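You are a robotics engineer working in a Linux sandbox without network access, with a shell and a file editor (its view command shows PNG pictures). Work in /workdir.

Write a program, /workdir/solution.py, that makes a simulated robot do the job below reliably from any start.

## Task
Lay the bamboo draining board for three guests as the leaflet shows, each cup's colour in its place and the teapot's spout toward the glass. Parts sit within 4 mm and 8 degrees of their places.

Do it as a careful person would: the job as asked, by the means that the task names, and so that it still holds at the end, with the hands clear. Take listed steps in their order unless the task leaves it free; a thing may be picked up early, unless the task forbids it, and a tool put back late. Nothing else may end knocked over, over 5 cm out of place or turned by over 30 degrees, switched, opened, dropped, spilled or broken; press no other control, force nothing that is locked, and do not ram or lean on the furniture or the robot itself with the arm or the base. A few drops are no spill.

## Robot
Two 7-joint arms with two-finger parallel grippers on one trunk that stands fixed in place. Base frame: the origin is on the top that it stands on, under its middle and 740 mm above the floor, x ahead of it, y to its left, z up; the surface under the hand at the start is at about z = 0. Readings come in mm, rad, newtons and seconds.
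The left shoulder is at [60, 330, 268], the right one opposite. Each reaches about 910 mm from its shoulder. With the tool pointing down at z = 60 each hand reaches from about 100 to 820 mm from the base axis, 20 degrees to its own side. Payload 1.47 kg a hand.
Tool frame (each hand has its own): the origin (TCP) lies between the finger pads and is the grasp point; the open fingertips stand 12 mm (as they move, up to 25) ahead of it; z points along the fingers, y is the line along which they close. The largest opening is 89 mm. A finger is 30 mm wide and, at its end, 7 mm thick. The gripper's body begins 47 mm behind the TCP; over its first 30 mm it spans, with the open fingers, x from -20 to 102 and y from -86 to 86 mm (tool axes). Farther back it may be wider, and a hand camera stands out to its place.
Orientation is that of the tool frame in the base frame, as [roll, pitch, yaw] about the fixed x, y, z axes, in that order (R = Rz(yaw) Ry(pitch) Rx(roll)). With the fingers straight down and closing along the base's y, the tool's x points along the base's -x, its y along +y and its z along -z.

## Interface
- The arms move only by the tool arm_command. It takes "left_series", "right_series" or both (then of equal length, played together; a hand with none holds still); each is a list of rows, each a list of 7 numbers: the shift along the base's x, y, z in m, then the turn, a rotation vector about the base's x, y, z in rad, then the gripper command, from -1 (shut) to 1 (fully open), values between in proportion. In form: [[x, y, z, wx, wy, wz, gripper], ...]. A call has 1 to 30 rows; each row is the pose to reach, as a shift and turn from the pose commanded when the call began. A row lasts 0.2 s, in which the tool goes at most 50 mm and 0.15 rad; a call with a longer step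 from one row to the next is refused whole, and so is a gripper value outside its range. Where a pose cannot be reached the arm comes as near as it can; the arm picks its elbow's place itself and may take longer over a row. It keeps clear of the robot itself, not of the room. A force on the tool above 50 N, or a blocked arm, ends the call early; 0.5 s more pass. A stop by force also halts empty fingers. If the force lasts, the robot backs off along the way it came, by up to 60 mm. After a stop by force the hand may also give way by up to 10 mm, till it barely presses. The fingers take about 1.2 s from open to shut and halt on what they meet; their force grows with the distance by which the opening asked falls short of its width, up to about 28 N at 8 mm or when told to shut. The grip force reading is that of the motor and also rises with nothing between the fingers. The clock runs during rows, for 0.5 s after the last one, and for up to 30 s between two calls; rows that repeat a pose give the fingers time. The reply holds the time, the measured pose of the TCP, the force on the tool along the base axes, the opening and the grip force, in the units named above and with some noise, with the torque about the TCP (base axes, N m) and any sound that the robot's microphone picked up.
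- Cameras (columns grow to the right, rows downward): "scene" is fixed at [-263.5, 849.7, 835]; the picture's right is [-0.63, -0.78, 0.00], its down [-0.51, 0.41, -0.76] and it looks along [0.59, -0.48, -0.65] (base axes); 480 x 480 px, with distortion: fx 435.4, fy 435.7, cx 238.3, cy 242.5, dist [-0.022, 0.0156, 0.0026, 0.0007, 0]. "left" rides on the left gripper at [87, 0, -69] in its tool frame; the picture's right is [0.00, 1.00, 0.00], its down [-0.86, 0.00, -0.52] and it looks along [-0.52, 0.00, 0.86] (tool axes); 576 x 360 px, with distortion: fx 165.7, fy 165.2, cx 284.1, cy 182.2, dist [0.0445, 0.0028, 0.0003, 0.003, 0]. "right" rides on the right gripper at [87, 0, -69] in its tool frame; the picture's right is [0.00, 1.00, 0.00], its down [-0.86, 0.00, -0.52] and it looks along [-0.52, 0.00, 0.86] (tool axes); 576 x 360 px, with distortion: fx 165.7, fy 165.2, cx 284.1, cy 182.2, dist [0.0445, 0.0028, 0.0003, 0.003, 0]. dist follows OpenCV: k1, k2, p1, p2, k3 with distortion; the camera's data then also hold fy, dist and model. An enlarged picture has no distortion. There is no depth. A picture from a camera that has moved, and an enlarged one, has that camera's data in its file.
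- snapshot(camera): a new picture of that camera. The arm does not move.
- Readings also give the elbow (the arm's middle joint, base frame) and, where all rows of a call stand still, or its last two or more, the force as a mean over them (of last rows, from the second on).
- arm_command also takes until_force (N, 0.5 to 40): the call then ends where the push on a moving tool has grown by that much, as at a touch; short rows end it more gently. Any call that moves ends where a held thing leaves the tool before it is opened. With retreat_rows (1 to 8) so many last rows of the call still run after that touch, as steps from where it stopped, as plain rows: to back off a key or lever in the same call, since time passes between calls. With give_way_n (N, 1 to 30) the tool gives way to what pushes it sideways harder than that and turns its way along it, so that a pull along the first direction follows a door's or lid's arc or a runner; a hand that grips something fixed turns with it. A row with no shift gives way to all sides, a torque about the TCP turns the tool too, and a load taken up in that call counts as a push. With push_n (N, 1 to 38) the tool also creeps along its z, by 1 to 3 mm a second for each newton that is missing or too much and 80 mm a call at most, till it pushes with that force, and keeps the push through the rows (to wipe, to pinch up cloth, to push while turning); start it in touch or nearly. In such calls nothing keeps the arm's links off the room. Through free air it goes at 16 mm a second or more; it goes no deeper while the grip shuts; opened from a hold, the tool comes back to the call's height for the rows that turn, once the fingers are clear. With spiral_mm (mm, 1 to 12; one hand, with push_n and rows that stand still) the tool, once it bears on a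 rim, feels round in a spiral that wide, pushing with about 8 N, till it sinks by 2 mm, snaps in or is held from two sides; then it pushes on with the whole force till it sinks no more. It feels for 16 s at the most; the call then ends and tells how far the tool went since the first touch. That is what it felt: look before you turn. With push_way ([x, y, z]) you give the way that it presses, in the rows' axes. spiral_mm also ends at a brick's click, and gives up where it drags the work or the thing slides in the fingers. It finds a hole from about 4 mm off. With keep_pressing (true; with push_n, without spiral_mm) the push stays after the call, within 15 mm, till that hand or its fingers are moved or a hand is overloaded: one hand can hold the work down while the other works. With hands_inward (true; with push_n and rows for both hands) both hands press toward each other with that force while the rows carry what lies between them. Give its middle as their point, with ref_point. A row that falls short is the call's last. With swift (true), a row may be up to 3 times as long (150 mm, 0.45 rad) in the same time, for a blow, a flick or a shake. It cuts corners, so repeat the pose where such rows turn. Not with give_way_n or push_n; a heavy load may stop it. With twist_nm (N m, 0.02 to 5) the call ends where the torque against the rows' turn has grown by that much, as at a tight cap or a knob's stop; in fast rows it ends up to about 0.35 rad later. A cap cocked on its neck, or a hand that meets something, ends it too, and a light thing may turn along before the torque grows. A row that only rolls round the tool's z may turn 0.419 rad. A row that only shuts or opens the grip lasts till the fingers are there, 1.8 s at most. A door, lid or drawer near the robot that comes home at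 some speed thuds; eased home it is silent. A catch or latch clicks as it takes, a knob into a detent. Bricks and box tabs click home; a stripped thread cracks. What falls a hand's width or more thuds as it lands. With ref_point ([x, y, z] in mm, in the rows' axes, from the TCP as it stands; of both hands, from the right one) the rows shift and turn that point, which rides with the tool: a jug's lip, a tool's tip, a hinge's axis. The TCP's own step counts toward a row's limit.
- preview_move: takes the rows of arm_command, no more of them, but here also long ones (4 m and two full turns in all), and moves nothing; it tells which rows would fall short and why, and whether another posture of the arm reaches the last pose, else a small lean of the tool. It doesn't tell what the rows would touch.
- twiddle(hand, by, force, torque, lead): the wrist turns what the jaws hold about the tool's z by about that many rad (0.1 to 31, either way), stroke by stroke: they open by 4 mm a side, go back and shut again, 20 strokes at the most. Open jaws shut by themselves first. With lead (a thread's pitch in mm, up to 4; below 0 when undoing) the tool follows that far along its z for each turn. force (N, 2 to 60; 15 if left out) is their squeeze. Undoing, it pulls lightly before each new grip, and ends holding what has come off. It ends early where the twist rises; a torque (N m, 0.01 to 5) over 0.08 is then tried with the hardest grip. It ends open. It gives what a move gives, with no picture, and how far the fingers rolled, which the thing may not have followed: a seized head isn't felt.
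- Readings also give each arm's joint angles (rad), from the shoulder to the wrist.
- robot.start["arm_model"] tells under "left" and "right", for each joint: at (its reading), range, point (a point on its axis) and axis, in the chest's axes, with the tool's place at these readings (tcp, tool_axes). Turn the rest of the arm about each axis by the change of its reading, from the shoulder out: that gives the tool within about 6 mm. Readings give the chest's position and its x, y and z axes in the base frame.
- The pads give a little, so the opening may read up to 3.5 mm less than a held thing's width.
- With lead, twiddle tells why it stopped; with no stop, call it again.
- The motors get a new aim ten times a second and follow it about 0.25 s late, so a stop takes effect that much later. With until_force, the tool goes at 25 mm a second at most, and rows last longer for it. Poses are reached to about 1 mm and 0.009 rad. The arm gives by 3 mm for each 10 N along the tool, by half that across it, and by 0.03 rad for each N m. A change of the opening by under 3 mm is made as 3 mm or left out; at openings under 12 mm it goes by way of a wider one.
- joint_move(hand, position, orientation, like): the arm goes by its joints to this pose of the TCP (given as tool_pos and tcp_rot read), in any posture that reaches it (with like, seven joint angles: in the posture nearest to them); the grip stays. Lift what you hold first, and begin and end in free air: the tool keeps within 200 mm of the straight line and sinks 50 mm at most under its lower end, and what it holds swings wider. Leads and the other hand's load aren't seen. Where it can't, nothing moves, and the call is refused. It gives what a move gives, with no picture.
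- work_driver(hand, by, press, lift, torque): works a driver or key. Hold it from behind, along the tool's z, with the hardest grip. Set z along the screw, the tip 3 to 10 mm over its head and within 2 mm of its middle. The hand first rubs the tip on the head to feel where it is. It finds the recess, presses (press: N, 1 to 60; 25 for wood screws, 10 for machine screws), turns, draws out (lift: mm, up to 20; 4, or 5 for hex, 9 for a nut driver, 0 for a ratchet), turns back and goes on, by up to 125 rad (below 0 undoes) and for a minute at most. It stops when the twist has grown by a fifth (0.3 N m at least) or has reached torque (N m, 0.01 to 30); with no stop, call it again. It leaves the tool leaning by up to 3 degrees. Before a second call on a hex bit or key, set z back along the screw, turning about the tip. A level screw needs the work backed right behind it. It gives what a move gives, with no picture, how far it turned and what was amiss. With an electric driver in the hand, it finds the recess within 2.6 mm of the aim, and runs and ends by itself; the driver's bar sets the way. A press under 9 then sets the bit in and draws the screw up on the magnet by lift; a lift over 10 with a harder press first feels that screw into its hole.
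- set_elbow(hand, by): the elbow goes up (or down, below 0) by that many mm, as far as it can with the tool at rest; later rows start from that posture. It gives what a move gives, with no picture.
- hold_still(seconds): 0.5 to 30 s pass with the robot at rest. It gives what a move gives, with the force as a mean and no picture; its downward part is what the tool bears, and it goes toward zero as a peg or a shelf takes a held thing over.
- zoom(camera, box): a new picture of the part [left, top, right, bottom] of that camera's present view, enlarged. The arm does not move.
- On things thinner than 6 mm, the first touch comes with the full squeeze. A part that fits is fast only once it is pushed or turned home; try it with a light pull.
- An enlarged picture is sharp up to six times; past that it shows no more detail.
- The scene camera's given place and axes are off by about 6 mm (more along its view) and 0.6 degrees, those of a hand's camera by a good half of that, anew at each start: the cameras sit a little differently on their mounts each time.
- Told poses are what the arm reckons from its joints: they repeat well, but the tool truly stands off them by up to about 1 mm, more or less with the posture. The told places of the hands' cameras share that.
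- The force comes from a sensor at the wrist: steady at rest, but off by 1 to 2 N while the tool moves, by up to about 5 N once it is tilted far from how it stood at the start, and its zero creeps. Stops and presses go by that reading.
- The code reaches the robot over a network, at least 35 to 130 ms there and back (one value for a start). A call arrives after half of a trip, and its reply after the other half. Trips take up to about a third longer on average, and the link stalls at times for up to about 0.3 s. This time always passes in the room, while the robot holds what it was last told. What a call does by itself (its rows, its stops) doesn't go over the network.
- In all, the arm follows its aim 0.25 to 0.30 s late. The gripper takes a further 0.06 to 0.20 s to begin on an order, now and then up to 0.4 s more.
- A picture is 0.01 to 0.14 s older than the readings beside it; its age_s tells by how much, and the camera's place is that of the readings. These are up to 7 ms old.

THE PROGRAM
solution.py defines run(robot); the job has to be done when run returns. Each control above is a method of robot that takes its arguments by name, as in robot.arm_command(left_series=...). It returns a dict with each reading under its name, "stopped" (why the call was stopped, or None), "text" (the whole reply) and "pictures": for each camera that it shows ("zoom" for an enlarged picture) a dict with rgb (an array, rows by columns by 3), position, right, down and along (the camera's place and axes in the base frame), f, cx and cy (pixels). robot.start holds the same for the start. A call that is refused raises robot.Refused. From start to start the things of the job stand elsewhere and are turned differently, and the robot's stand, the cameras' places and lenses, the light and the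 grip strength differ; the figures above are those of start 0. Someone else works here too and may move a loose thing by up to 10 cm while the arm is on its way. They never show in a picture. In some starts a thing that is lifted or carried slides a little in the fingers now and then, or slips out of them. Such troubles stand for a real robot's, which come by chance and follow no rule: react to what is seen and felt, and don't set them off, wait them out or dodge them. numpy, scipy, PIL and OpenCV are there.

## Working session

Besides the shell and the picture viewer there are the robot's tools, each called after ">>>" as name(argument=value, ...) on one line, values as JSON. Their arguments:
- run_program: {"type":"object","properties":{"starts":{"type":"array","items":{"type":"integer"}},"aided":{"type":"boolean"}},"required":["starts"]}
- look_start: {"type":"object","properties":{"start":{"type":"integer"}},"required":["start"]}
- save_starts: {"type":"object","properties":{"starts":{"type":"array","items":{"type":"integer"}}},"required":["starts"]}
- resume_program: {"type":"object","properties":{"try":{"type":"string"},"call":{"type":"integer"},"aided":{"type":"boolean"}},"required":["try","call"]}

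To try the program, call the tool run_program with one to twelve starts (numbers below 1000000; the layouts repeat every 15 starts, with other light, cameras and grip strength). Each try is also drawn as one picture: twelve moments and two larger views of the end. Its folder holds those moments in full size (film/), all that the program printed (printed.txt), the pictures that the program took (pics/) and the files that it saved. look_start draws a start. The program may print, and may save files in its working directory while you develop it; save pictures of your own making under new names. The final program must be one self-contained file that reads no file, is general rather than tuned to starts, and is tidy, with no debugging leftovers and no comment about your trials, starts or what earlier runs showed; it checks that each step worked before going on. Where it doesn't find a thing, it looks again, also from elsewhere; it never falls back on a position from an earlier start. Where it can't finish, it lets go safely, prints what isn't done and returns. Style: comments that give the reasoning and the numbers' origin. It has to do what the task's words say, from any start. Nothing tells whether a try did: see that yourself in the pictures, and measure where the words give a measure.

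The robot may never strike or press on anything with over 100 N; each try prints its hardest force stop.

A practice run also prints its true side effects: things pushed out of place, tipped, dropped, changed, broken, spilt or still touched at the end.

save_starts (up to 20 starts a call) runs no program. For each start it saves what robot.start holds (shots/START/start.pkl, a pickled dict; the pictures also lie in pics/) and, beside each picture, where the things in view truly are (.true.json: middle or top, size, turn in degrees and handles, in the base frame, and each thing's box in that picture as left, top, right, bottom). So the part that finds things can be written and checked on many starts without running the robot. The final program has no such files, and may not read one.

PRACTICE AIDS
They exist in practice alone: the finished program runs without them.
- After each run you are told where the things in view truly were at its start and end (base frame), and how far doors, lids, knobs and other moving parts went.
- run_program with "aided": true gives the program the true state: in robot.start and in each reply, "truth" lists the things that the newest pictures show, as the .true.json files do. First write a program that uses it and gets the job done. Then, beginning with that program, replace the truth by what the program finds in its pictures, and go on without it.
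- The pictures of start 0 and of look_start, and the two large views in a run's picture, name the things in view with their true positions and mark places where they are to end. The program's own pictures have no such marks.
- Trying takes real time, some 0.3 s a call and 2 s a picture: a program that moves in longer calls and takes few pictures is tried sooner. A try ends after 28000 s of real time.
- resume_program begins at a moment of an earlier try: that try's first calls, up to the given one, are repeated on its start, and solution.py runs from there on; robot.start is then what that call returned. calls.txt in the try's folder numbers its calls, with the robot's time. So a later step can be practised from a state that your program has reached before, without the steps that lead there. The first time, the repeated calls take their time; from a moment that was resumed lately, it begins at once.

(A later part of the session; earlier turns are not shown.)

```bash
cd /workdir && cat src/10_geometry.py | head -5 >/dev/null; cat src/30_vision.py src/40_arm.py
```

```text
# ---------------------------------------------------------------------------
# Seeing.  Everything is found by its edges: they hold under any light.
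# ---------------------------------------------------------------------------

def camera_pose(picture):
    axes = np.array([picture["right"], picture["down"], picture["along"]]).T
    return pose_of(picture["position"], Rotation.from_matrix(axes).as_rotvec())


def slopes(image, blur):
    smooth = cv2.GaussianBlur(image, (0, 0), blur)
    return cv2.Sobel(smooth, cv2.CV_32F, 1, 0, scale=1 / 8), cv2.Sobel(smooth, cv2.CV_32F, 0, 1, scale=1 / 8)


def faint_slope(squares):
    """The slope at which an edge counts half.  Most pixels show plain surfaces, so the median is the grain's."""
    return 0.5 + 2.5 * np.sqrt(np.median(squares))


class View:
    """An enlarged (and so undistorted) picture of a hand camera."""

    def __init__(self, picture, tool, opening, mount):
        self.rgb = picture["rgb"]
        self.tool, self.told = tool, camera_pose(picture)
        self.camera = self.told @ mount
        self.f, self.centre = picture["f"], np.array([picture["cx"], picture["cy"]])
        gx, gy = slopes(self.rgb.astype(np.float32), 1.0)
        self.faint = faint_slope((gx ** 2 + gy ** 2).sum(axis=2))
        # Kept as hundredths in 16 bits, since a survey holds many pictures at once.
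        self.slopes = [np.round(100 * g).astype(np.int16) for g in (gx, gy)]
        self.free = np.zeros(self.rgb.shape[:2], np.uint8)
        self.free[3:-3, 3:-3] = 1
        for box in finger_boxes(opening) + HAND_BOXES[:1]:
            self.hide(self.free, apply(tool, corners(box)))

    @property
    def eye(self):
        return self.camera[:3, 3]

    def project(self, points):
        """Pixels and depths of points of the base frame."""
        local = (points - self.eye) @ self.camera[:3, :3]
        depth = local[..., 2]
        return self.centre + self.f * local[..., :2] / np.maximum(depth, 1e-3)[..., None], depth

    def hide(self, mask, points):
        """Clear the part of the mask that the hull of these points covers."""
        pixels, depth = self.project(points)
        if (depth > 5).sum() > 2:
            hull = cv2.convexHull(np.round(pixels[depth > 5]).astype(np.int32))
            cv2.fillConvexPoly(mask, hull, 0)
            cv2.polylines(mask, [hull], True, 0, 7)

    def behind(self, hulls):
        """The same view, less what the given bodies hide."""
        other = object.__new__(View)
        other.__dict__.update(self.__dict__, free=self.free.copy())
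        for hull in hulls:
            other.hide(other.free, hull)
        return other

    def shows(self, points):
        pixels, depth = self.project(points)
        height, width = self.free.shape
        column = np.clip(np.round(pixels[..., 0]), 0, width - 1).astype(int)
        row = np.clip(np.round(pixels[..., 1]), 0, height - 1).astype(int)
        return (depth > 10) & (self.free[row, column] > 0)

    def across(self, outline, offsets):
        """The colour slopes across and along an outline, at these pixel offsets to its side."""
        pixels = self.project(outline[:, :3])[0]
        along = self.project(outline[:, :3] + 0.1 * outline[:, 3:6])[0] - pixels
        along /= np.linalg.norm(along, axis=1, keepdims=True) + 1e-12
        left = np.c_[along[:, 1], -along[:, 0]]
        spots = (pixels[:, None] + offsets[None, :, None] * left[:, None]).astype(np.float32)
        gx, gy = (cv2.remap(g, spots[..., 0], spots[..., 1], cv2.INTER_LINEAR) / 100 for g in self.slopes)
        return (gx * left[:, None, :1] + gy * left[:, None, 1:],
                gx * along[:, None, :1] + gy * along[:, None, 1:], left)

    def probe(self, outline, reach):
        """For each edge point in sight, the picture's nearest edge within reach (mm).

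        Gives the points, how their pixels move across the edge as they move,
        the pixel offsets to the edges found, and weights.
        """
        outline = outline[self.shows(outline[:, :3])]
        if len(outline) == 0:
            return np.zeros((0, 3)), np.zeros((0, 3)), np.zeros(0), np.zeros(0)
        pixels, depth = self.project(outline[:, :3])
        span = np.clip(reach * self.f / depth, 1.5, 60)
        offsets = np.arange(-np.ceil(span.max()) - 1, np.ceil(span.max()) + 2)
        slope, _, left = self.across(outline, offsets)
        size = np.linalg.norm(slope, axis=2)
        inner = size[:, 1:-1]
        peak = (inner >= size[:, :-2]) & (inner > size[:, 2:]) & (np.abs(offsets[1:-1]) <= span[:, None])
        peak &= slope[:, 1:-1].sum(axis=2) * outline[:, 6:] >= 0
        best = (inner * peak * np.exp(-(offsets[1:-1] / span[:, None]) ** 2)).argmax(axis=1)
        rows = np.arange(len(outline))
        before, at, after = (size[rows, best + k] for k in range(3))
        found = peak[rows, best]
        offset = offsets[best + 1] + found * 0.5 * (before - after) / np.minimum(before - 2 * at + after, -1e-9)
        ray = (pixels - self.centre) / self.f
        rate = (self.f / depth)[:, None] * np.c_[left, -(left * ray).sum(axis=1)] @ self.camera[:3, :3].T
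        return outline[:, :3], rate, offset * found, found * at ** 2 / (at ** 2 + self.faint ** 2)

    def agreement(self, outline):
        """For each edge point in sight: near 1 on an edge of its direction, near 0 by chance."""
        outline = outline[self.shows(outline[:, :3])]
        if len(outline) == 0:
            return np.zeros(0)
        across, along, _ = self.across(outline, np.array([-0.5, 0.0, 0.5]))
        across, along = (across ** 2).sum(axis=(1, 2)), (along ** 2).sum(axis=(1, 2))
        return (across - along) / (across + along + 3 * self.faint ** 2)

    def from_above(self, grid):
        """The edges on a level grid of points, and how much this picture counts at each.

        An edge is a complex number of up to unit size at twice its normal's
        angle, which makes it the same whichever side is the brighter.
        """
        step = grid[0, 1, 0] - grid[0, 0, 0]
        pixels, depth = self.project(grid)
        rise = self.eye[2] - grid[0, 0, 2]
        # Pixels to a grid step, in the direction that perspective shortens most.
        detail = step * self.f * rise / np.maximum(depth * np.linalg.norm(grid - self.eye, axis=2), 1)
        weight = ndimage.minimum_filter(self.shows(grid), 5) * np.clip(1.4 * detail - 0.4, 0, 1)
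        if not weight.any():
            return 0.0, 0.0
        image = cv2.GaussianBlur(self.rgb.astype(np.float32), (0, 0), 0.4 * np.median(detail[weight > 0]))
        gx, gy = slopes(cv2.remap(image, pixels.astype(np.float32), None, cv2.INTER_LINEAR), 0.7)
        squares = (gx ** 2 + gy ** 2).sum(axis=2)
        return weight * ((gx + 1j * gy) ** 2).sum(axis=2) / (squares + faint_slope(squares[weight > 0]) ** 2), weight


def edge_map(views, grid):
    """The mean of the pictures' edges on a level grid.  Only edges at that height agree between pictures."""
    total, weights = np.zeros(grid.shape[:2], np.complex64), np.full(grid.shape[:2], 0.3)
    for view in views:
        shown = ndimage.binary_dilation(view.shows(grid[::12, ::12]))
        if shown.any():
            part = tuple(slice(12 * cut.start, 12 * cut.stop) for cut in ndimage.find_objects(shown.astype(int))[0])
            edges, weight = view.from_above(grid[part])
            total[part] += edges
            weights[part] += weight
    return total / weights.astype(np.float32)


def search(shape, views, area, count, floor=0.0, yaws=None):
    """The likeliest poses of a shape that stands upright on a floor, within an area (x0, x1, y0, y1)."""
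    step, level = shape.grain, shape.edges[0, 2]
    edges = shape.edges[shape.edges[:, 2] == level]
    reach = np.hypot(edges[:, 0], edges[:, 1]).max()
    margin = int(reach / step) + 4
    xs, ys = (low + step * (np.arange(fft.next_fast_len(int((high - low) / step) + 2 * margin + 1)) - margin)
              for low, high in (area[:2], area[2:]))
    grid = np.stack(np.broadcast_arrays(xs, ys[:, None], floor + level), axis=2)
    spectrum = fft.fft2(edge_map(views, grid))
    if yaws is None:
        # In turns that move the farthest edge by two grid steps; a teapot's rim is round like a cup's.
        yaws = np.arange(0, shape.period, 2 * step / reach) if shape.period and shape.tubes is None else [0.0]
    best, best_yaw = np.full(spectrum.shape, -1.0), np.zeros(spectrum.shape)
    for yaw in yaws:
        turned = carried(upright(0, 0, 0, yaw), edges)
        columns, rows = np.round(turned[:, :2] / step).astype(int).T
        template = np.zeros_like(spectrum)
        np.add.at(template, (rows, columns), -(turned[:, 3] + 1j * turned[:, 4]) ** 2)
        score = fft.ifft2(spectrum * fft.fft2(template).conj()).real
        best_yaw[score > best] = yaw
        best = np.maximum(best, score)
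    best[(ys < area[2]) | (ys > area[3])] = -1
    best[:, (xs < area[0]) | (xs > area[1])] = -1
    peaks = np.argwhere((best == ndimage.maximum_filter(best, 21)) & (best > 0.05 * len(edges)))
    return [upright(xs[column], ys[row], floor, best_yaw[row, column])
            for row, column in sorted(peaks, key=lambda peak: -best[tuple(peak)])[:count]]


def robust_step(jacobian, offset, weight, spread, so_far, scale):
    """One Gauss-Newton step that disregards offsets well over scale (pixels).

    spread tells how far each unknown is likely to lie from its first guess,
    and so_far how far it has gone already.
    """
    step, trust = np.zeros(len(spread)), weight
    for _ in range(6):
        weighted = jacobian.T * trust
        step = np.linalg.solve(weighted @ jacobian + np.diag(1 / spread ** 2),
                               weighted @ offset - so_far / spread ** 2)
        trust = weight / (1 + ((offset - jacobian @ step) / scale) ** 2) ** 2
    return step


def rigid_jacobian(points, rate, origin):
    return np.c_[rate, np.cross(points - origin, rate)]


def fit(shape, pose, views, spread, reaches=(2.5, 1.5, 1.0, 0.6)):
    """The pose, near the given one, at which a shape's edges lie on those of the pictures."""
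    spread, so_far = np.maximum(spread * (1, 1, 1, 1, 1, shape.period > 0), 1e-6), np.zeros(6)
    for reach in reaches:
        points, rate, offset, weight = (np.concatenate(column) for column in zip(
            *(view.probe(shape.outline_from(pose, view.eye), reach) for view in views)))
        if weight.sum() < 5:
            break
        scale = np.maximum(0.6, 0.4 * reach * np.linalg.norm(rate, axis=1))
        step = robust_step(rigid_jacobian(points, rate, pose[:3, 3]), offset, weight, spread, so_far, scale)
        pose, so_far = nudged(pose, step), so_far + step
    return pose


def support(shape, pose, views):
    """How well the pictures bear a pose out (0 to 1), and how much of the shape they show (1: all, once)."""
    outlines = [shape.outline_from(pose, view.eye) for view in views]
    values = np.concatenate([view.agreement(outline) for view, outline in zip(views, outlines)])
    return (values.mean() if len(values) else 0.0), len(values) / len(outlines[0])


def spout_turned(shape, pose, views):
    """The teapot's pose turned so that its spout and handle lie on those of the pictures."""
    def score(turned):
        values = np.concatenate([view.agreement(shape.tube_outline(turned, view.eye)) for view in views])
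        return values.sum() / (len(values) + 30)
    return max((pose @ upright(0, 0, 0, yaw) for yaw in np.radians(np.arange(0, 360, 2))), key=score)


# How far a fit may go along and about x, y and z: on its floor, at any height, or tipped as well.
FLAT = np.array([3, 3, 0, 0, 0, 0.05])
UPRIGHT = np.array([3, 3, 3, 0, 0, 0.05])
ASKEW = np.array([3, 3, 3, 0.1, 0.1, 0.05])


def best_fit(shape, guesses, views, freedom, reaches=(2.5, 1.5, 1.0, 0.6)):
    """The best pose that a fit reaches from these guesses, its support, and how much of it shows."""
    best = None, 0.0, 0.0
    for guess in guesses if views else []:
        if shape.tubes is not None:
            guess = spout_turned(shape, fit(shape, guess, views, freedom, reaches), views)
        pose = shape.turned_like(fit(shape, guess, views, freedom, reaches), guess)
        score, seen = support(shape, pose, views)
        if best[0] is None or score > best[1]:
            best = pose, score, seen
    return best


def tipped_ways(shape, pose):
    """Guesses for a part that leans on its seat's edge or has slid in the fingers.

    A rim is 3 mm wide, so a fit from farther off than 2 mm would take one of its edges for the other.
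    """
    top = pose_of((0, 0, shape.height))
    return [nudged(pose @ top, (0, 0, rise, *turn, 0)) @ inverse(top) for rise in (-8, -4, 0, 4)
            for turn in ((0, 0), (0.15, 0), (-0.15, 0), (0, 0.15), (0, -0.15))]


def tint_inside(shape, pose, views):
    """A cup's colour as in TINTS.  Its rim often glares white, its inside does not."""
    points = apply(pose, np.vstack([circle(share * shape.width / 2, shape.height)[:, :3] for share in (0.2, 0.4, 0.6)]))
    colours = np.vstack([view.rgb[rows, columns] for view in views
                         for columns, rows in [np.round(view.project(points[view.shows(points)])[0]).astype(int).T]])
    colours = colours[colours.max(axis=1) < 250]
    return np.median(np.diff(np.log(colours + 10.0)), axis=0) if len(colours) else np.array(TINTS["white"])


def fit_mount(board, pose, views):
    """How a hand camera truly sits on its mount, from views of the board with the wrist turned.

    The board lies level at a known height, which gives the camera's height and
    tilt; that it must not seem to move as the wrist turns gives the rest.
    """
    # The mount is said to be off by some 4 mm and 0.35 degrees.
    spread = np.array([50, 50, 1e-6, 1e-6, 1e-6, 0.1, 4, 4, 5, 0.007, 0.007, 0.007])
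    mount, so_far = np.eye(4), np.zeros(12)
    for reach in (12, 8, 6, 4, 3, 2, 1.5, 1, 0.7):
        blocks = []
        for view in views:
            view.camera = view.told @ mount
            points, rate, offset, weight = view.probe(board.outline_from(pose, view.eye), reach)
            of_camera = -rigid_jacobian(points, rate, view.eye) @ np.kron(np.eye(2), view.told[:3, :3])
            blocks.append((np.c_[rigid_jacobian(points, rate, pose[:3, 3]), of_camera], offset, weight))
        jacobian, offset, weight = (np.concatenate(column) for column in zip(*blocks))
        scale = np.maximum(0.6, 0.4 * reach * np.linalg.norm(jacobian[:, :3], axis=1))
        step = robust_step(jacobian, offset, weight, spread, so_far, scale)
        pose, mount, so_far = nudged(pose, step[:6]), nudged(mount, step[6:]), so_far + step
    for view in views:
        view.camera = view.told @ mount
    return mount, pose



# ---------------------------------------------------------------------------
# The arms.
# ---------------------------------------------------------------------------

FULL_OPENING = 88.9
# From robot.start["arm_model"]: the links, and where the wrist's centre lies from the TCP.
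UPPER_ARM, FOREARM, WRIST_BACK, WRIST_ASIDE = 297.7, 351.2, 247.0, 76.0
ARM_SPAN = (140.0, 644.0)  # shoulder to wrist: its 134 to 649 mm less a margin
MAX_TWIST = 2.9            # the last joint ends at 3.05
LINK_RADIUS = 65.0


class Trouble(Exception):
    """A step did not work.  The job goes on from what is seen next."""


def fingertip(opening):
    """How far the fingertips stand ahead of the TCP.

    They swing on 55 mm links: 12 mm when wide open, 25 mm when nearly shut.
    """
    return np.sqrt(55 ** 2 - ((opening - 17) / 2) ** 2) - 29.6


def finger_boxes(opening):
    """Both fingers with their linkage, as boxes in the tool frame (from side views)."""
    inner, tip = opening / 2, fingertip(opening)
    one = [(-15, 15, inner, inner + 7, tip - 12, tip),
           (-15, 15, inner, inner + 15, tip - 42, tip - 12),
           (-13, 13, inner - 2, inner + 22, tip - 56, tip - 42),
           (-10, 10, inner - 8, inner + 36, tip - 68, tip - 54),
           (-10, 10, inner - 8, 57 + opening / 3, tip - 90, tip - 66)]
    return one + [(x0, x1, -y1, -y0, z0, z1) for x0, x1, y0, y1, z0, z1 in one]


# The gripper's body in two steps, the block on its back, the camera, its bracket and the wrist.
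HAND_BOXES = [(-26, 26, -52, 52, -85, -47), (-38, 38, -52, 52, -180, -85), (-57, -33, -17, 17, -127, -85),
              (66, 102, -22, 22, -90, -47), (38, 90, -12, 12, -135, -75), (-48, 48, -48, 48, -300, -180)]


@cache
def hand_points(opening):
    """Points at most 14 mm apart all over the hand, in the tool frame."""
    points = []
    for box in finger_boxes(opening) + HAND_BOXES:
        low, high = np.array(box[::2]), np.array(box[1::2])
        grid = np.array(list(itertools.product(*(np.linspace(a, b, int((b - a) / 14) + 2) for a, b in zip(low, high)))))
        points.append(grid[((grid == low) | (grid == high)).any(axis=1)])
    return np.vstack(points)


def tool_pose(position, heading, lean=0.0):
    """The tool pointing down, its camera looking along heading.

    lean tips it about the line along which the fingers close, so the pads stay
    upright; above 0 it brings the camera's side down.
    """
    return upright(*position, heading) @ pose_of(turn=(0, np.pi - lean, 0))


def raised(pose, by):
    return upright(0, 0, by) @ pose


class Arm:
    """One arm with its gripper and camera.

    A stance is (radius, azimuth, height, twist, lean) about the arm's own
    column; twist is 0 with the camera on the far side.  With the elbow on top
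    each of these is close to one joint's work, so a move by the joints passes
    through blends of the two stances.
    """

    def __init__(self, robot, side):
        self.robot, self.side = robot, side
        self.outward = 1 if side == "left" else -1
        start = robot.start
        self.shoulder = np.array(start["arm_model"][side]["point"][0]) + start["chest position"]
        self.lens = start["pictures"][side]
        self.mount = np.eye(4)
        self.read(start)
        self.aim, self.asked = self.pose, self.opening
        self.camera_on_tool = inverse(self.pose) @ camera_pose(self.lens)

    def read(self, reply):
        self.pose = pose_of(reply[self.side + "_tool_pos"],
                            Rotation.from_euler("xyz", reply[self.side + "_tcp_rot"]).as_rotvec())
        self.opening = reply[self.side + "_grip_width"]
        self.stopped = reply["stopped"]
        self.time, self.reply = reply["time_s"], reply  #D

    def stance_of(self, tool):
        x, y = tool[:2, 3] - self.shoulder[:2]
        azimuth = np.arctan2(y, x)
        twist = wrap(np.arctan2(-tool[0, 1], tool[1, 1]) - azimuth - np.pi)
        return np.array([np.hypot(x, y), azimuth, tool[2, 3], twist, np.arctan2(-tool[2, 0], -tool[2, 2])])

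    def tool_at(self, stance):
        radius, azimuth, height, twist, lean = stance
        x, y = self.shoulder[:2] + radius * np.array([np.cos(azimuth), np.sin(azimuth)])
        return tool_pose((x, y, height), azimuth + np.pi + twist, lean)

    def wrist_at(self, tool):
        behind = apply(tool, (0, 0, -WRIST_BACK))
        home = (self.shoulder - behind) * (1, 1, 0)
        home -= tool[:3, 2] * (home @ tool[:3, 2])
        return behind + WRIST_ASIDE * home / np.linalg.norm(home)

    def slack(self, tool):
        """How far the wrist is inside its reach at this pose; below 0 if it is outside."""
        span = np.linalg.norm(self.wrist_at(tool) - self.shoulder)
        return min(span - ARM_SPAN[0], ARM_SPAN[1] - span)

    def link_points(self, tool):
        """The elbow and the forearm's middle, for a pose within reach."""
        wrist = self.wrist_at(tool)
        span = np.linalg.norm(wrist - self.shoulder)
        ahead = (wrist - self.shoulder) / span
        outward = (tool[:3, 3] - self.shoulder) * (1, 1, 0)
        over = np.cross(np.cross(outward, UP), ahead)
        along = (span ** 2 + UPPER_ARM ** 2 - FOREARM ** 2) / (2 * span)
        elbow = self.shoulder + along * ahead + np.sqrt(UPPER_ARM ** 2 - along ** 2) * over / np.linalg.norm(over)
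        return np.array([elbow, (elbow + wrist) / 2])

    def arrive(self, reply, tool):
        """Take a move's readings; tells whether it ran to its end."""
        self.read(reply)
        # Poses are reached to about 1 mm; after a stop or a shortfall the robot counts from where it is.
        arrived = self.stopped is None and np.linalg.norm(self.pose[:3, 3] - tool[:3, 3]) < 4
        self.aim = tool if arrived else self.pose
        return arrived

    def swing(self, tool):
        """Go by the joints, to the posture with the elbow on top: rows would let it drift sideways."""
        _, azimuth, _, twist, _ = self.stance_of(tool)
        # The right arm is the left one's mirror image, so its joints count the other way.
        like = [-self.outward * azimuth, 0.0, 0.0, 2.0, 0.0, 1.2, self.outward * twist]
        try:
            reply = self.robot.joint_move(hand=self.side, position=tool[:3, 3].tolist(), like=[float(angle) for angle in like],
                                          orientation=Rotation.from_matrix(tool[:3, :3]).as_euler("xyz").tolist())
        except self.robot.Refused:
            raise Trouble(f"the {self.side} arm finds no way") from None
        if not self.arrive(reply, tool):
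            raise Trouble(f"the {self.side} arm stopped on its way")

    def rows(self, tool, step):
        """A straight way to this pose, in rows of at most step (mm) and 0.1 rad."""
        shift = tool[:3, 3] - self.aim[:3, 3]
        turn = Rotation.from_matrix(tool[:3, :3] @ self.aim[:3, :3].T).as_rotvec()
        count = min(30, 1 + int(max(np.linalg.norm(shift) / step, np.linalg.norm(turn) / 0.1)))
        grip = float(np.clip(2 * self.asked / FULL_OPENING - 1, -1, 1))
        return {self.side + "_series": [[*(shift * k / count / 1000).tolist(), *(turn * k / count).tolist(), grip]
                                        for k in range(1, count + 1)]}

    def reaches(self, tool):
        return "every row is in reach" in self.robot.preview_move(**self.rows(tool, 45))["text"]

    def slide(self, tool, step=40.0, **options):
        """Go straight to a pose; tells whether the hand got there."""
        return self.arrive(self.robot.arm_command(**self.rows(tool, step), **options), tool)

    def grip(self, opening):
        self.asked = opening
        self.slide(self.aim)

    def zoom(self, box):
        picture = self.robot.zoom(camera=self.side, box=[int(round(side)) for side in box])["pictures"]["zoom"]
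        return View(picture, self.pose, self.opening, self.mount)

    def look_wide(self, times):
        """The picture's upper two thirds (the hand fills the rest), in parts enlarged so many times."""
        height, width = np.array(self.lens["rgb"].shape[:2]) / times
        return [self.zoom([column * width, row * height, (column + 1) * width, (row + 1) * height])
                for row in range(int(np.ceil(times * 2 / 3))) for column in range(times)]

    def look_at(self, points):
        """A list of one picture, enlarged just enough to hold these points; empty if they are out of sight."""
        local = apply(inverse(self.pose @ self.camera_on_tool @ self.mount), points)
        local = local[local[:, 2] > 10]
        if len(local) == 0:
            return []
        ray = np.clip(local[:, :2] / local[:, 2:], -2, 2)
        ray *= 1 + self.lens["dist"][0] * (ray ** 2).sum(axis=1, keepdims=True)
        pixels = ray * self.lens["f"] + (self.lens["cx"], self.lens["cy"])
        size = np.array(self.lens["rgb"].shape[1::-1], float)
        # The gripper's body fills the lowest sixth of the picture.
        low, high = np.maximum(pixels.min(axis=0), 0), np.minimum(pixels.max(axis=0), size * (1, 5 / 6))
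        if (high - low).min() < 3:
            return []
        half = size / 2 * max(1 / 6, *((high - low) / size))
        middle = np.clip((low + high) / 2, half, size - half)
        return [self.zoom([*(middle - half), *(middle + half)])]
```

```bash
cd /workdir && cat src/50_scene.py src/60_planner.py
```

```text
# ---------------------------------------------------------------------------
# What stands where.
# ---------------------------------------------------------------------------

# Support for a pose: bare wood gives up to 0.3, a round thing of another kind
# up to 0.6, and the thing itself from 0.6 in deep shade to nearly 1.
THERE, FOUND, SURE = 0.4, 0.5, 0.8


class Thing:
    """A thing with the pose that it was last seen in, kept relative to whatever carries it."""

    def __init__(self, name, shape, pose=None, base=None, seat=None, sink=0.0):
        self.name, self.shape, self.base, self.seat, self.sink = name, shape, base, seat, sink
        self.carrier, self.offset = None, pose

    @property
    def pose(self):
        return self.offset if self.carrier is None else self.carrier.pose @ self.offset

    def put(self, pose, carrier=None):
        self.carrier, self.offset = carrier, pose if carrier is None else inverse(carrier.pose) @ pose

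    @property
    def goal(self):
        return self.base.pose @ self.seat

    def is_at(self, goal):
        """Seats leave 1.2 mm of play and are 5 mm deep or more, so a part on a seat's edge stands high or askew."""
        error = inverse(goal) @ self.shape.turned_like(self.pose, goal)
        return (np.hypot(*error[:2, 3]) < 3 and error[2, 3] < 2.5
                and tilt_of(error) < np.radians(3.5) and abs(yaw_of(error)) < np.radians(5))

    @property
    def is_home(self):
        return self.base is None or (self.carrier is self.base and self.base.is_home and self.is_at(self.goal))

    @property
    def points(self):
        return apply(self.pose, np.vstack(self.shape.hulls))

    def blocks(self):
        """Its body in the base frame, as rows of (x, y, yaw, half length, half width, rounding, top)."""
        pose, rows = self.pose, []
        for (x, y, length, width, rounding, top), hull in zip(self.shape.body, self.shape.hulls):
            askew = top / 2 * np.sin(tilt_of(pose))
            rows.append((*apply(pose, (x, y, top / 2))[:2], yaw_of(pose), length, width, rounding + askew,
                         apply(pose, hull)[:, 2].max()))
        return rows


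def gap(points, blocks):
    """The least distance from these points to the blocks, which are solid down to the table; 100 mm at most."""
    def sideways(points, blocks):
        x, y, yaw, length, width, rounding, _ = blocks.T
        dx, dy, cos, sin = points[:, :1] - x, points[:, 1:2] - y, np.cos(yaw), np.sin(yaw)
        outside = np.hypot(np.maximum(abs(dx * cos + dy * sin) - length, 0), np.maximum(abs(dy * cos - dx * sin) - width, 0))
        return np.maximum(outside - rounding, 0)

    middle = points.mean(axis=0, keepdims=True)
    near = blocks[sideways(middle, blocks)[0] < np.hypot(*(points - middle)[:, :2].T).max() + 100]
    return np.hypot(sideways(points, near), np.maximum(points[:, 2:] - near[:, 6], 0)).min(initial=100.0)


def around(pose, reach):
    x, y = pose[:2, 3]
    return x - reach, x + reach, y - reach, y + reach


class Scene:
    def __init__(self):
        self.stand, self.wall = Thing("stand", STAND, np.eye(4)), Thing("wall", WALL)
        self.board, self.leaflet = Thing("board", BOARD), Thing("leaflet", LEAFLET)
        named = {"board": self.board}
        for name, shape, base, place, sink in STEPS:
            named[name] = Thing(name, shape, None, named[base], upright(*place), sink)
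        self.parts = [named[step[0]] for step in STEPS]
        self.table = None

    def lay_out(self, board):
        self.board.put(board)
        y = board[1, 3]
        self.wall.put(upright(0, y + TABLE_HALF))
        self.table = (0, TABLE_FRONT, y - TABLE_HALF + 20, y + TABLE_HALF - 20)

    def known(self, *but):
        return [thing for thing in (self.stand, self.wall, self.board, self.leaflet, *self.parts)
                if thing.offset is not None and thing not in but]

    def blocks(self, *but):
        return np.array([row for thing in self.known(*but) for row in thing.blocks()])

    def forget(self, thing):
        """Whatever stood on it is no longer known either."""
        for part in self.parts:
            if part.carrier is thing:
                self.forget(part)
        thing.put(None)

    def unhidden(self, thing, views):
        """These views, less what other things hide of this one: only what stands higher than its edges can."""
        level = apply(thing.pose, thing.shape.edges[:, :3])[:, 2].min()
        hulls = [apply(other.pose, hull) for other in self.known(thing, self.wall) for hull in other.shape.hulls]
        hulls = [np.maximum(hull, (-np.inf, -np.inf, level)) for hull in hulls if hull[:, 2].max() > level + 1]
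        return [view.behind(hulls) for view in views]

    def measure(self, thing, views, reach, freedom):
        """The best pose within reach (mm) of where a thing is thought to be, its support, and how much of it shows."""
        if not views:
            return thing.pose, 0.0, 0.0
        shape, guess = thing.shape, thing.pose
        views = self.unhidden(thing, views)
        best = best_fit(shape, [guess], views, freedom)
        if best[1] < SURE and best[2] > 0:
            guesses = search(shape, views, around(guess, reach), 2, guess[2, 3])
            guesses = [shape.turned_like(pose, guess) for pose in guesses]
            if freedom is ASKEW:
                guesses += [tipped for pose in (guess, *guesses[:1]) for tipped in tipped_ways(shape, pose)]
            other = best_fit(shape, guesses, views, freedom)
            # A sliver of an outline fits anywhere, so another pose must show enough and be clearly better.
            if other[1] > best[1] + 0.03 and other[2] > min(0.3, best[2]):
                best = other
        log("   measure", thing.name, "moved", (best[0] - guess)[:3, 3], "tilt", np.degrees(tilt_of(best[0])), "yaw", np.degrees(wrap(yaw_of(best[0]) - yaw_of(guess))), "sup", best[1], "seen", best[2])  #D
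        return best

    def find(self, things, views, area):
        """Give poses to these lost parts: the best borne out among those that stand clear of all else."""
        board, candidates = self.board, []
        for shape in {id(thing.shape): thing.shape for thing in things}.values():
            for floor in (0.0, BOARD_TOP):
                for pose in search(shape, views, area, 3 + 2 * sum(thing.shape is shape for thing in things), floor):
                    if (gap(pose[None, :3, 3] * (1, 1, 0), np.array(board.blocks())) == 0) == (floor > 0):
                        near = [view for view in views if view.shows(apply(pose, shape.edges[::8, :3])).any()]
                        pose, score, seen = best_fit(shape, [pose], near, FLAT)
                        if score > FOUND and seen > 0.5:
                            # A longer outline is less likely to match by chance, or to match a part of something else.
                            candidates.append((score * np.sqrt(len(shape.edges)), shape, pose))
        for _, shape, pose in sorted(candidates, key=lambda candidate: -candidate[0]):
            wanted = [thing for thing in things if thing.shape is shape and thing.offset is None]
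            core = apply(pose, np.vstack([shape.hulls[0] * 0.7, (0, 0, 0)]) + UP)
            if wanted and gap(core, self.blocks()) > 0:
                wanted[0].put(pose)
        for shape in (AROMA_CUP, TASTING_CUP):
            self.sort_by_colour([thing for thing in things if thing.shape is shape], views)
        log("   find", [(thing.name, None if thing.pose is None else thing.pose[:3, 3].round().tolist()) for thing in things])  #D

    @staticmethod
    def sort_by_colour(cups, views):
        """Share out the poses among these cups of one shape so that each gets the one of its colour."""
        found = [(cup.offset, cup.carrier, tint_inside(cup.shape, cup.pose, views)) for cup in cups if cup.offset is not None]
        order = min(itertools.permutations(cups, len(found)), key=lambda order: sum(
            np.linalg.norm(tint - TINTS[cup.name.split()[0]]) for cup, (_, _, tint) in zip(order, found)))
        for cup in cups:
            cup.put(None)
        for cup, (offset, carrier, _) in zip(order, found):
            cup.offset, cup.carrier = offset, carrier

    def find_leaflet(self, views):
        """It stands beyond the board and faces the robot; its lower edge leads to it."""
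        x, y = self.board.pose[:2, 3]
        guesses = search(LEAFLET, views, (x + 110, TABLE_FRONT, y - 300, y + 300), 3, yaws=-np.pi / 2 + np.arange(-0.5, 0.5, 0.02))
        pose, score, _ = best_fit(LEAFLET, guesses, views, FLAT * 7, (30, 20, 12, 8, 5, 3, 2))
        log("   leaflet", pose[:3, 3] if pose is not None else None, score)  #D
        if score > THERE:
            self.leaflet.put(pose)


# ---------------------------------------------------------------------------
# Choosing the arm, the grip and the way.
# ---------------------------------------------------------------------------

OPEN_TO_PICK, OPEN_TO_LEAVE = 14, 10  # wider than the part, both sides together
HOVER = 60.0                          # of the fingertips or a part's foot over their aim, for a first look
LEANS = (0.0, 0.17, -0.17, 0.35, -0.35, 0.52, -0.52)


def grips_for(shape):
    """The tool's poses in a part's frame, each with a cost for being less than the plain one."""
    # The teapot is held by its belly, with the spout toward the camera or away from it.
    angles = [end + off for end in (0, np.pi) for off in (0, 0.4, -0.4)] if shape is TEAPOT else [0.0]
    for lean, angle in itertools.product(LEANS, angles):
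        # A leaning finger is set so that the part's axis runs slantwise over its pad from near the lower corner.
        aside = 20 * np.sin(lean)
        height = shape.tips + (15 - abs(aside)) * abs(np.sin(lean))
        grip = tool_pose((0, 0, height), angle, lean) @ pose_of((-aside, 0, -fingertip(shape.width)))
        yield 3 * abs(lean) + abs(np.sin(angle)), grip


def hover_height(shape):
    return shape.height - shape.tips + HOVER


@dataclass
class Plan:
    cost: float
    arm: Arm = None
    pick: np.ndarray = None  # the tool's pose on the part
    spot: np.ndarray = None  # where on the table the part goes first; None if it goes straight to its place


class Planner:
    def __init__(self, scene, arms):
        self.scene, self.arms = scene, arms
        self.refused = []  # (arm, tool pose) that the robot turned out not to reach

    def link_room(self, arm, tool):
        """The robot keeps its links off itself but not off the wall or the leaflet."""
        tall = [row for thing in (self.scene.wall, self.scene.leaflet) if thing.offset is not None for row in thing.blocks()]
        return gap(arm.link_points(tool), np.array(tall)) - LINK_RADIUS

    def strain(self, arm, tool, rise, opening, blocks):
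        """How awkward it is to come down to this pose from so far above it; infinite if it can't be done."""
        slack = min(arm.slack(tool), arm.slack(raised(tool, rise)))
        twist = abs(arm.stance_of(tool)[3])
        if slack < 0 or twist > MAX_TWIST or any(
                other is arm and apart(pose, tool) < 25 and np.abs(pose - tool)[:3, :3].max() < 0.15
                for other, pose in self.refused):
            return np.inf
        points = apply(tool, hand_points(round(opening)))
        # What is lower than the fingertips is what the part stands on.
        room = min(gap(points, blocks[blocks[:, 6] > points[:, 2].min() - 0.5]), self.link_room(arm, tool))
        if room < 3:
            return np.inf
        return (max(0, 20 - room) / 8) ** 2 + (max(0, 40 - slack) / 30) ** 2 + 0.05 * twist ** 2

    def best_turn(self, arm, thing, pose, grip, rise, opening):
        """The strain and the tool's pose for the best of the ways round in which the part is the same."""
        blocks = self.scene.blocks(thing)
        tools = [pose @ upright(0, 0, 0, turn) @ grip for turn in np.arange(0, 6.28, thing.shape.period or np.pi / 12)]
        return min(((self.strain(arm, tool, rise, opening, blocks), tool) for tool in tools), key=lambda pair: pair[0])

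    def best_place(self, arm, thing, goal, grip):
        return self.best_turn(arm, thing, goal, grip, thing.sink + HOVER, thing.shape.width + OPEN_TO_LEAVE)

    def picks(self, thing, pose):
        """All workable (cost, arm, grip, tool) for the part at this pose, the best first."""
        shape = thing.shape
        options = [(cost + strain, arm, grip, tool) for arm in self.arms for cost, grip in grips_for(shape)
                   for strain, tool in [self.best_turn(arm, thing, pose, grip, hover_height(shape), shape.width + OPEN_TO_PICK)]]
        return sorted((option for option in options if option[0] < np.inf), key=lambda option: option[0])

    def best_move(self, thing, picks, goal):
        best = Plan(np.inf)
        for cost, arm, grip, tool in picks:
            if cost >= best.cost:
                break
            cost += self.best_place(arm, thing, goal, grip)[0]
            if cost < best.cost:
                best = Plan(cost, arm, tool)
        return best

    def free_spots(self, thing, arms):
        """Open places on the table, those first that lie at a handy distance (400 mm) for these arms."""
        x0, x1, y0, y1 = self.scene.table
        blocks, spots = self.scene.blocks(thing), []
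        for x, y in itertools.product(np.arange(x0 + 80, x1 - 150, 30), np.arange(y0 + 80, y1 - 80, 30)):
            room = gap(np.array([(x, y, 0)]), blocks) - thing.shape.radius
            if room > 25:
                stretch = max(abs(np.hypot(*(arm.shoulder[:2] - (x, y))) - 400) for arm in arms)
                spots.append((max(stretch, 80) + 4 * max(0, 45 - room), x, y))
        chosen = []
        for _, x, y in sorted(spots):
            if all(apart(spot, upright(x, y)) > 80 for spot in chosen):
                chosen.append(upright(x, y))
        turns = np.arange(0, thing.shape.period, np.pi / 3) if thing.shape.period else [0.0]
        return [spot @ upright(0, 0, 0, turn) for spot in chosen[:4] for turn in turns]

    def plan(self, thing):
        """Straight to its place if that is easy, else by way of the table, to change the grip or the hand."""
        picks = self.picks(thing, levelled(thing.pose))
        best = self.best_move(thing, picks, thing.goal)
        if picks and best.cost > 4:
            placers = [arm for arm in self.arms if arm.slack(raised(tool_pose(thing.goal[:3, 3], 0), 100)) > 0]
            for spot in self.free_spots(thing, [picks[0][1], *placers[:1]] if picks[0][1] not in placers else [picks[0][1]]):
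                first = self.best_move(thing, picks, spot)
                if first.cost + 2 < best.cost:
                    cost = first.cost + 2 + self.best_move(thing, self.picks(thing, spot), thing.goal).cost
                    if cost < best.cost:
                        best = Plan(cost, first.arm, first.pick, spot)
        if best.arm is None:
            raise Trouble(f"no hand has room to move the {thing.name}")
        return best

    def way(self, arm, goal):
        """Stances that lead to a pose over everything, and no higher than needed: a part that slips falls less far.

        The first is straight over the hand and the last straight over the goal.
        """
        held = [thing for thing in self.scene.parts if thing.carrier is arm]
        blocks = self.scene.blocks(*held)
        points = np.vstack([hand_points(round(arm.opening)),
                            *(apply(thing.offset, np.vstack(thing.shape.hulls)) for thing in held)])

        def clear(a, b, room):
            change = np.abs(b - a)
            count = 2 + int((change[0] + a[0] * change[1] + change[2] + 100 * change[3] + 300 * change[4]) / 20)
            tools = (arm.tool_at(stance) for stance in np.linspace(a, b, count))
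            return all(arm.slack(tool) >= -3 and gap(apply(tool, points), blocks) >= room
                       and self.link_room(arm, tool) >= min(room, 3) for tool in tools)

        ends = np.array([arm.stance_of(arm.aim), arm.stance_of(goal)])
        for room in (20, 10, 2):
            for height in np.arange(ends[:, 2].min(), 460, 15):
                first, last = np.maximum(ends, (-np.inf, -np.inf, height, -np.inf, -np.inf))
                # To get round the leaflet or away from the wall, go at a middling radius.
                for middle in ([], *([np.array([radius, *end[1:]]) for end in (first, last)] for radius in (430, 330))):
                    stances = [first, *middle, last]
                    if all(clear(a, b, room) for a, b in zip(stances, stances[1:])):
                        return stances
        raise Trouble(f"no clear way for the {arm.side} hand")
```

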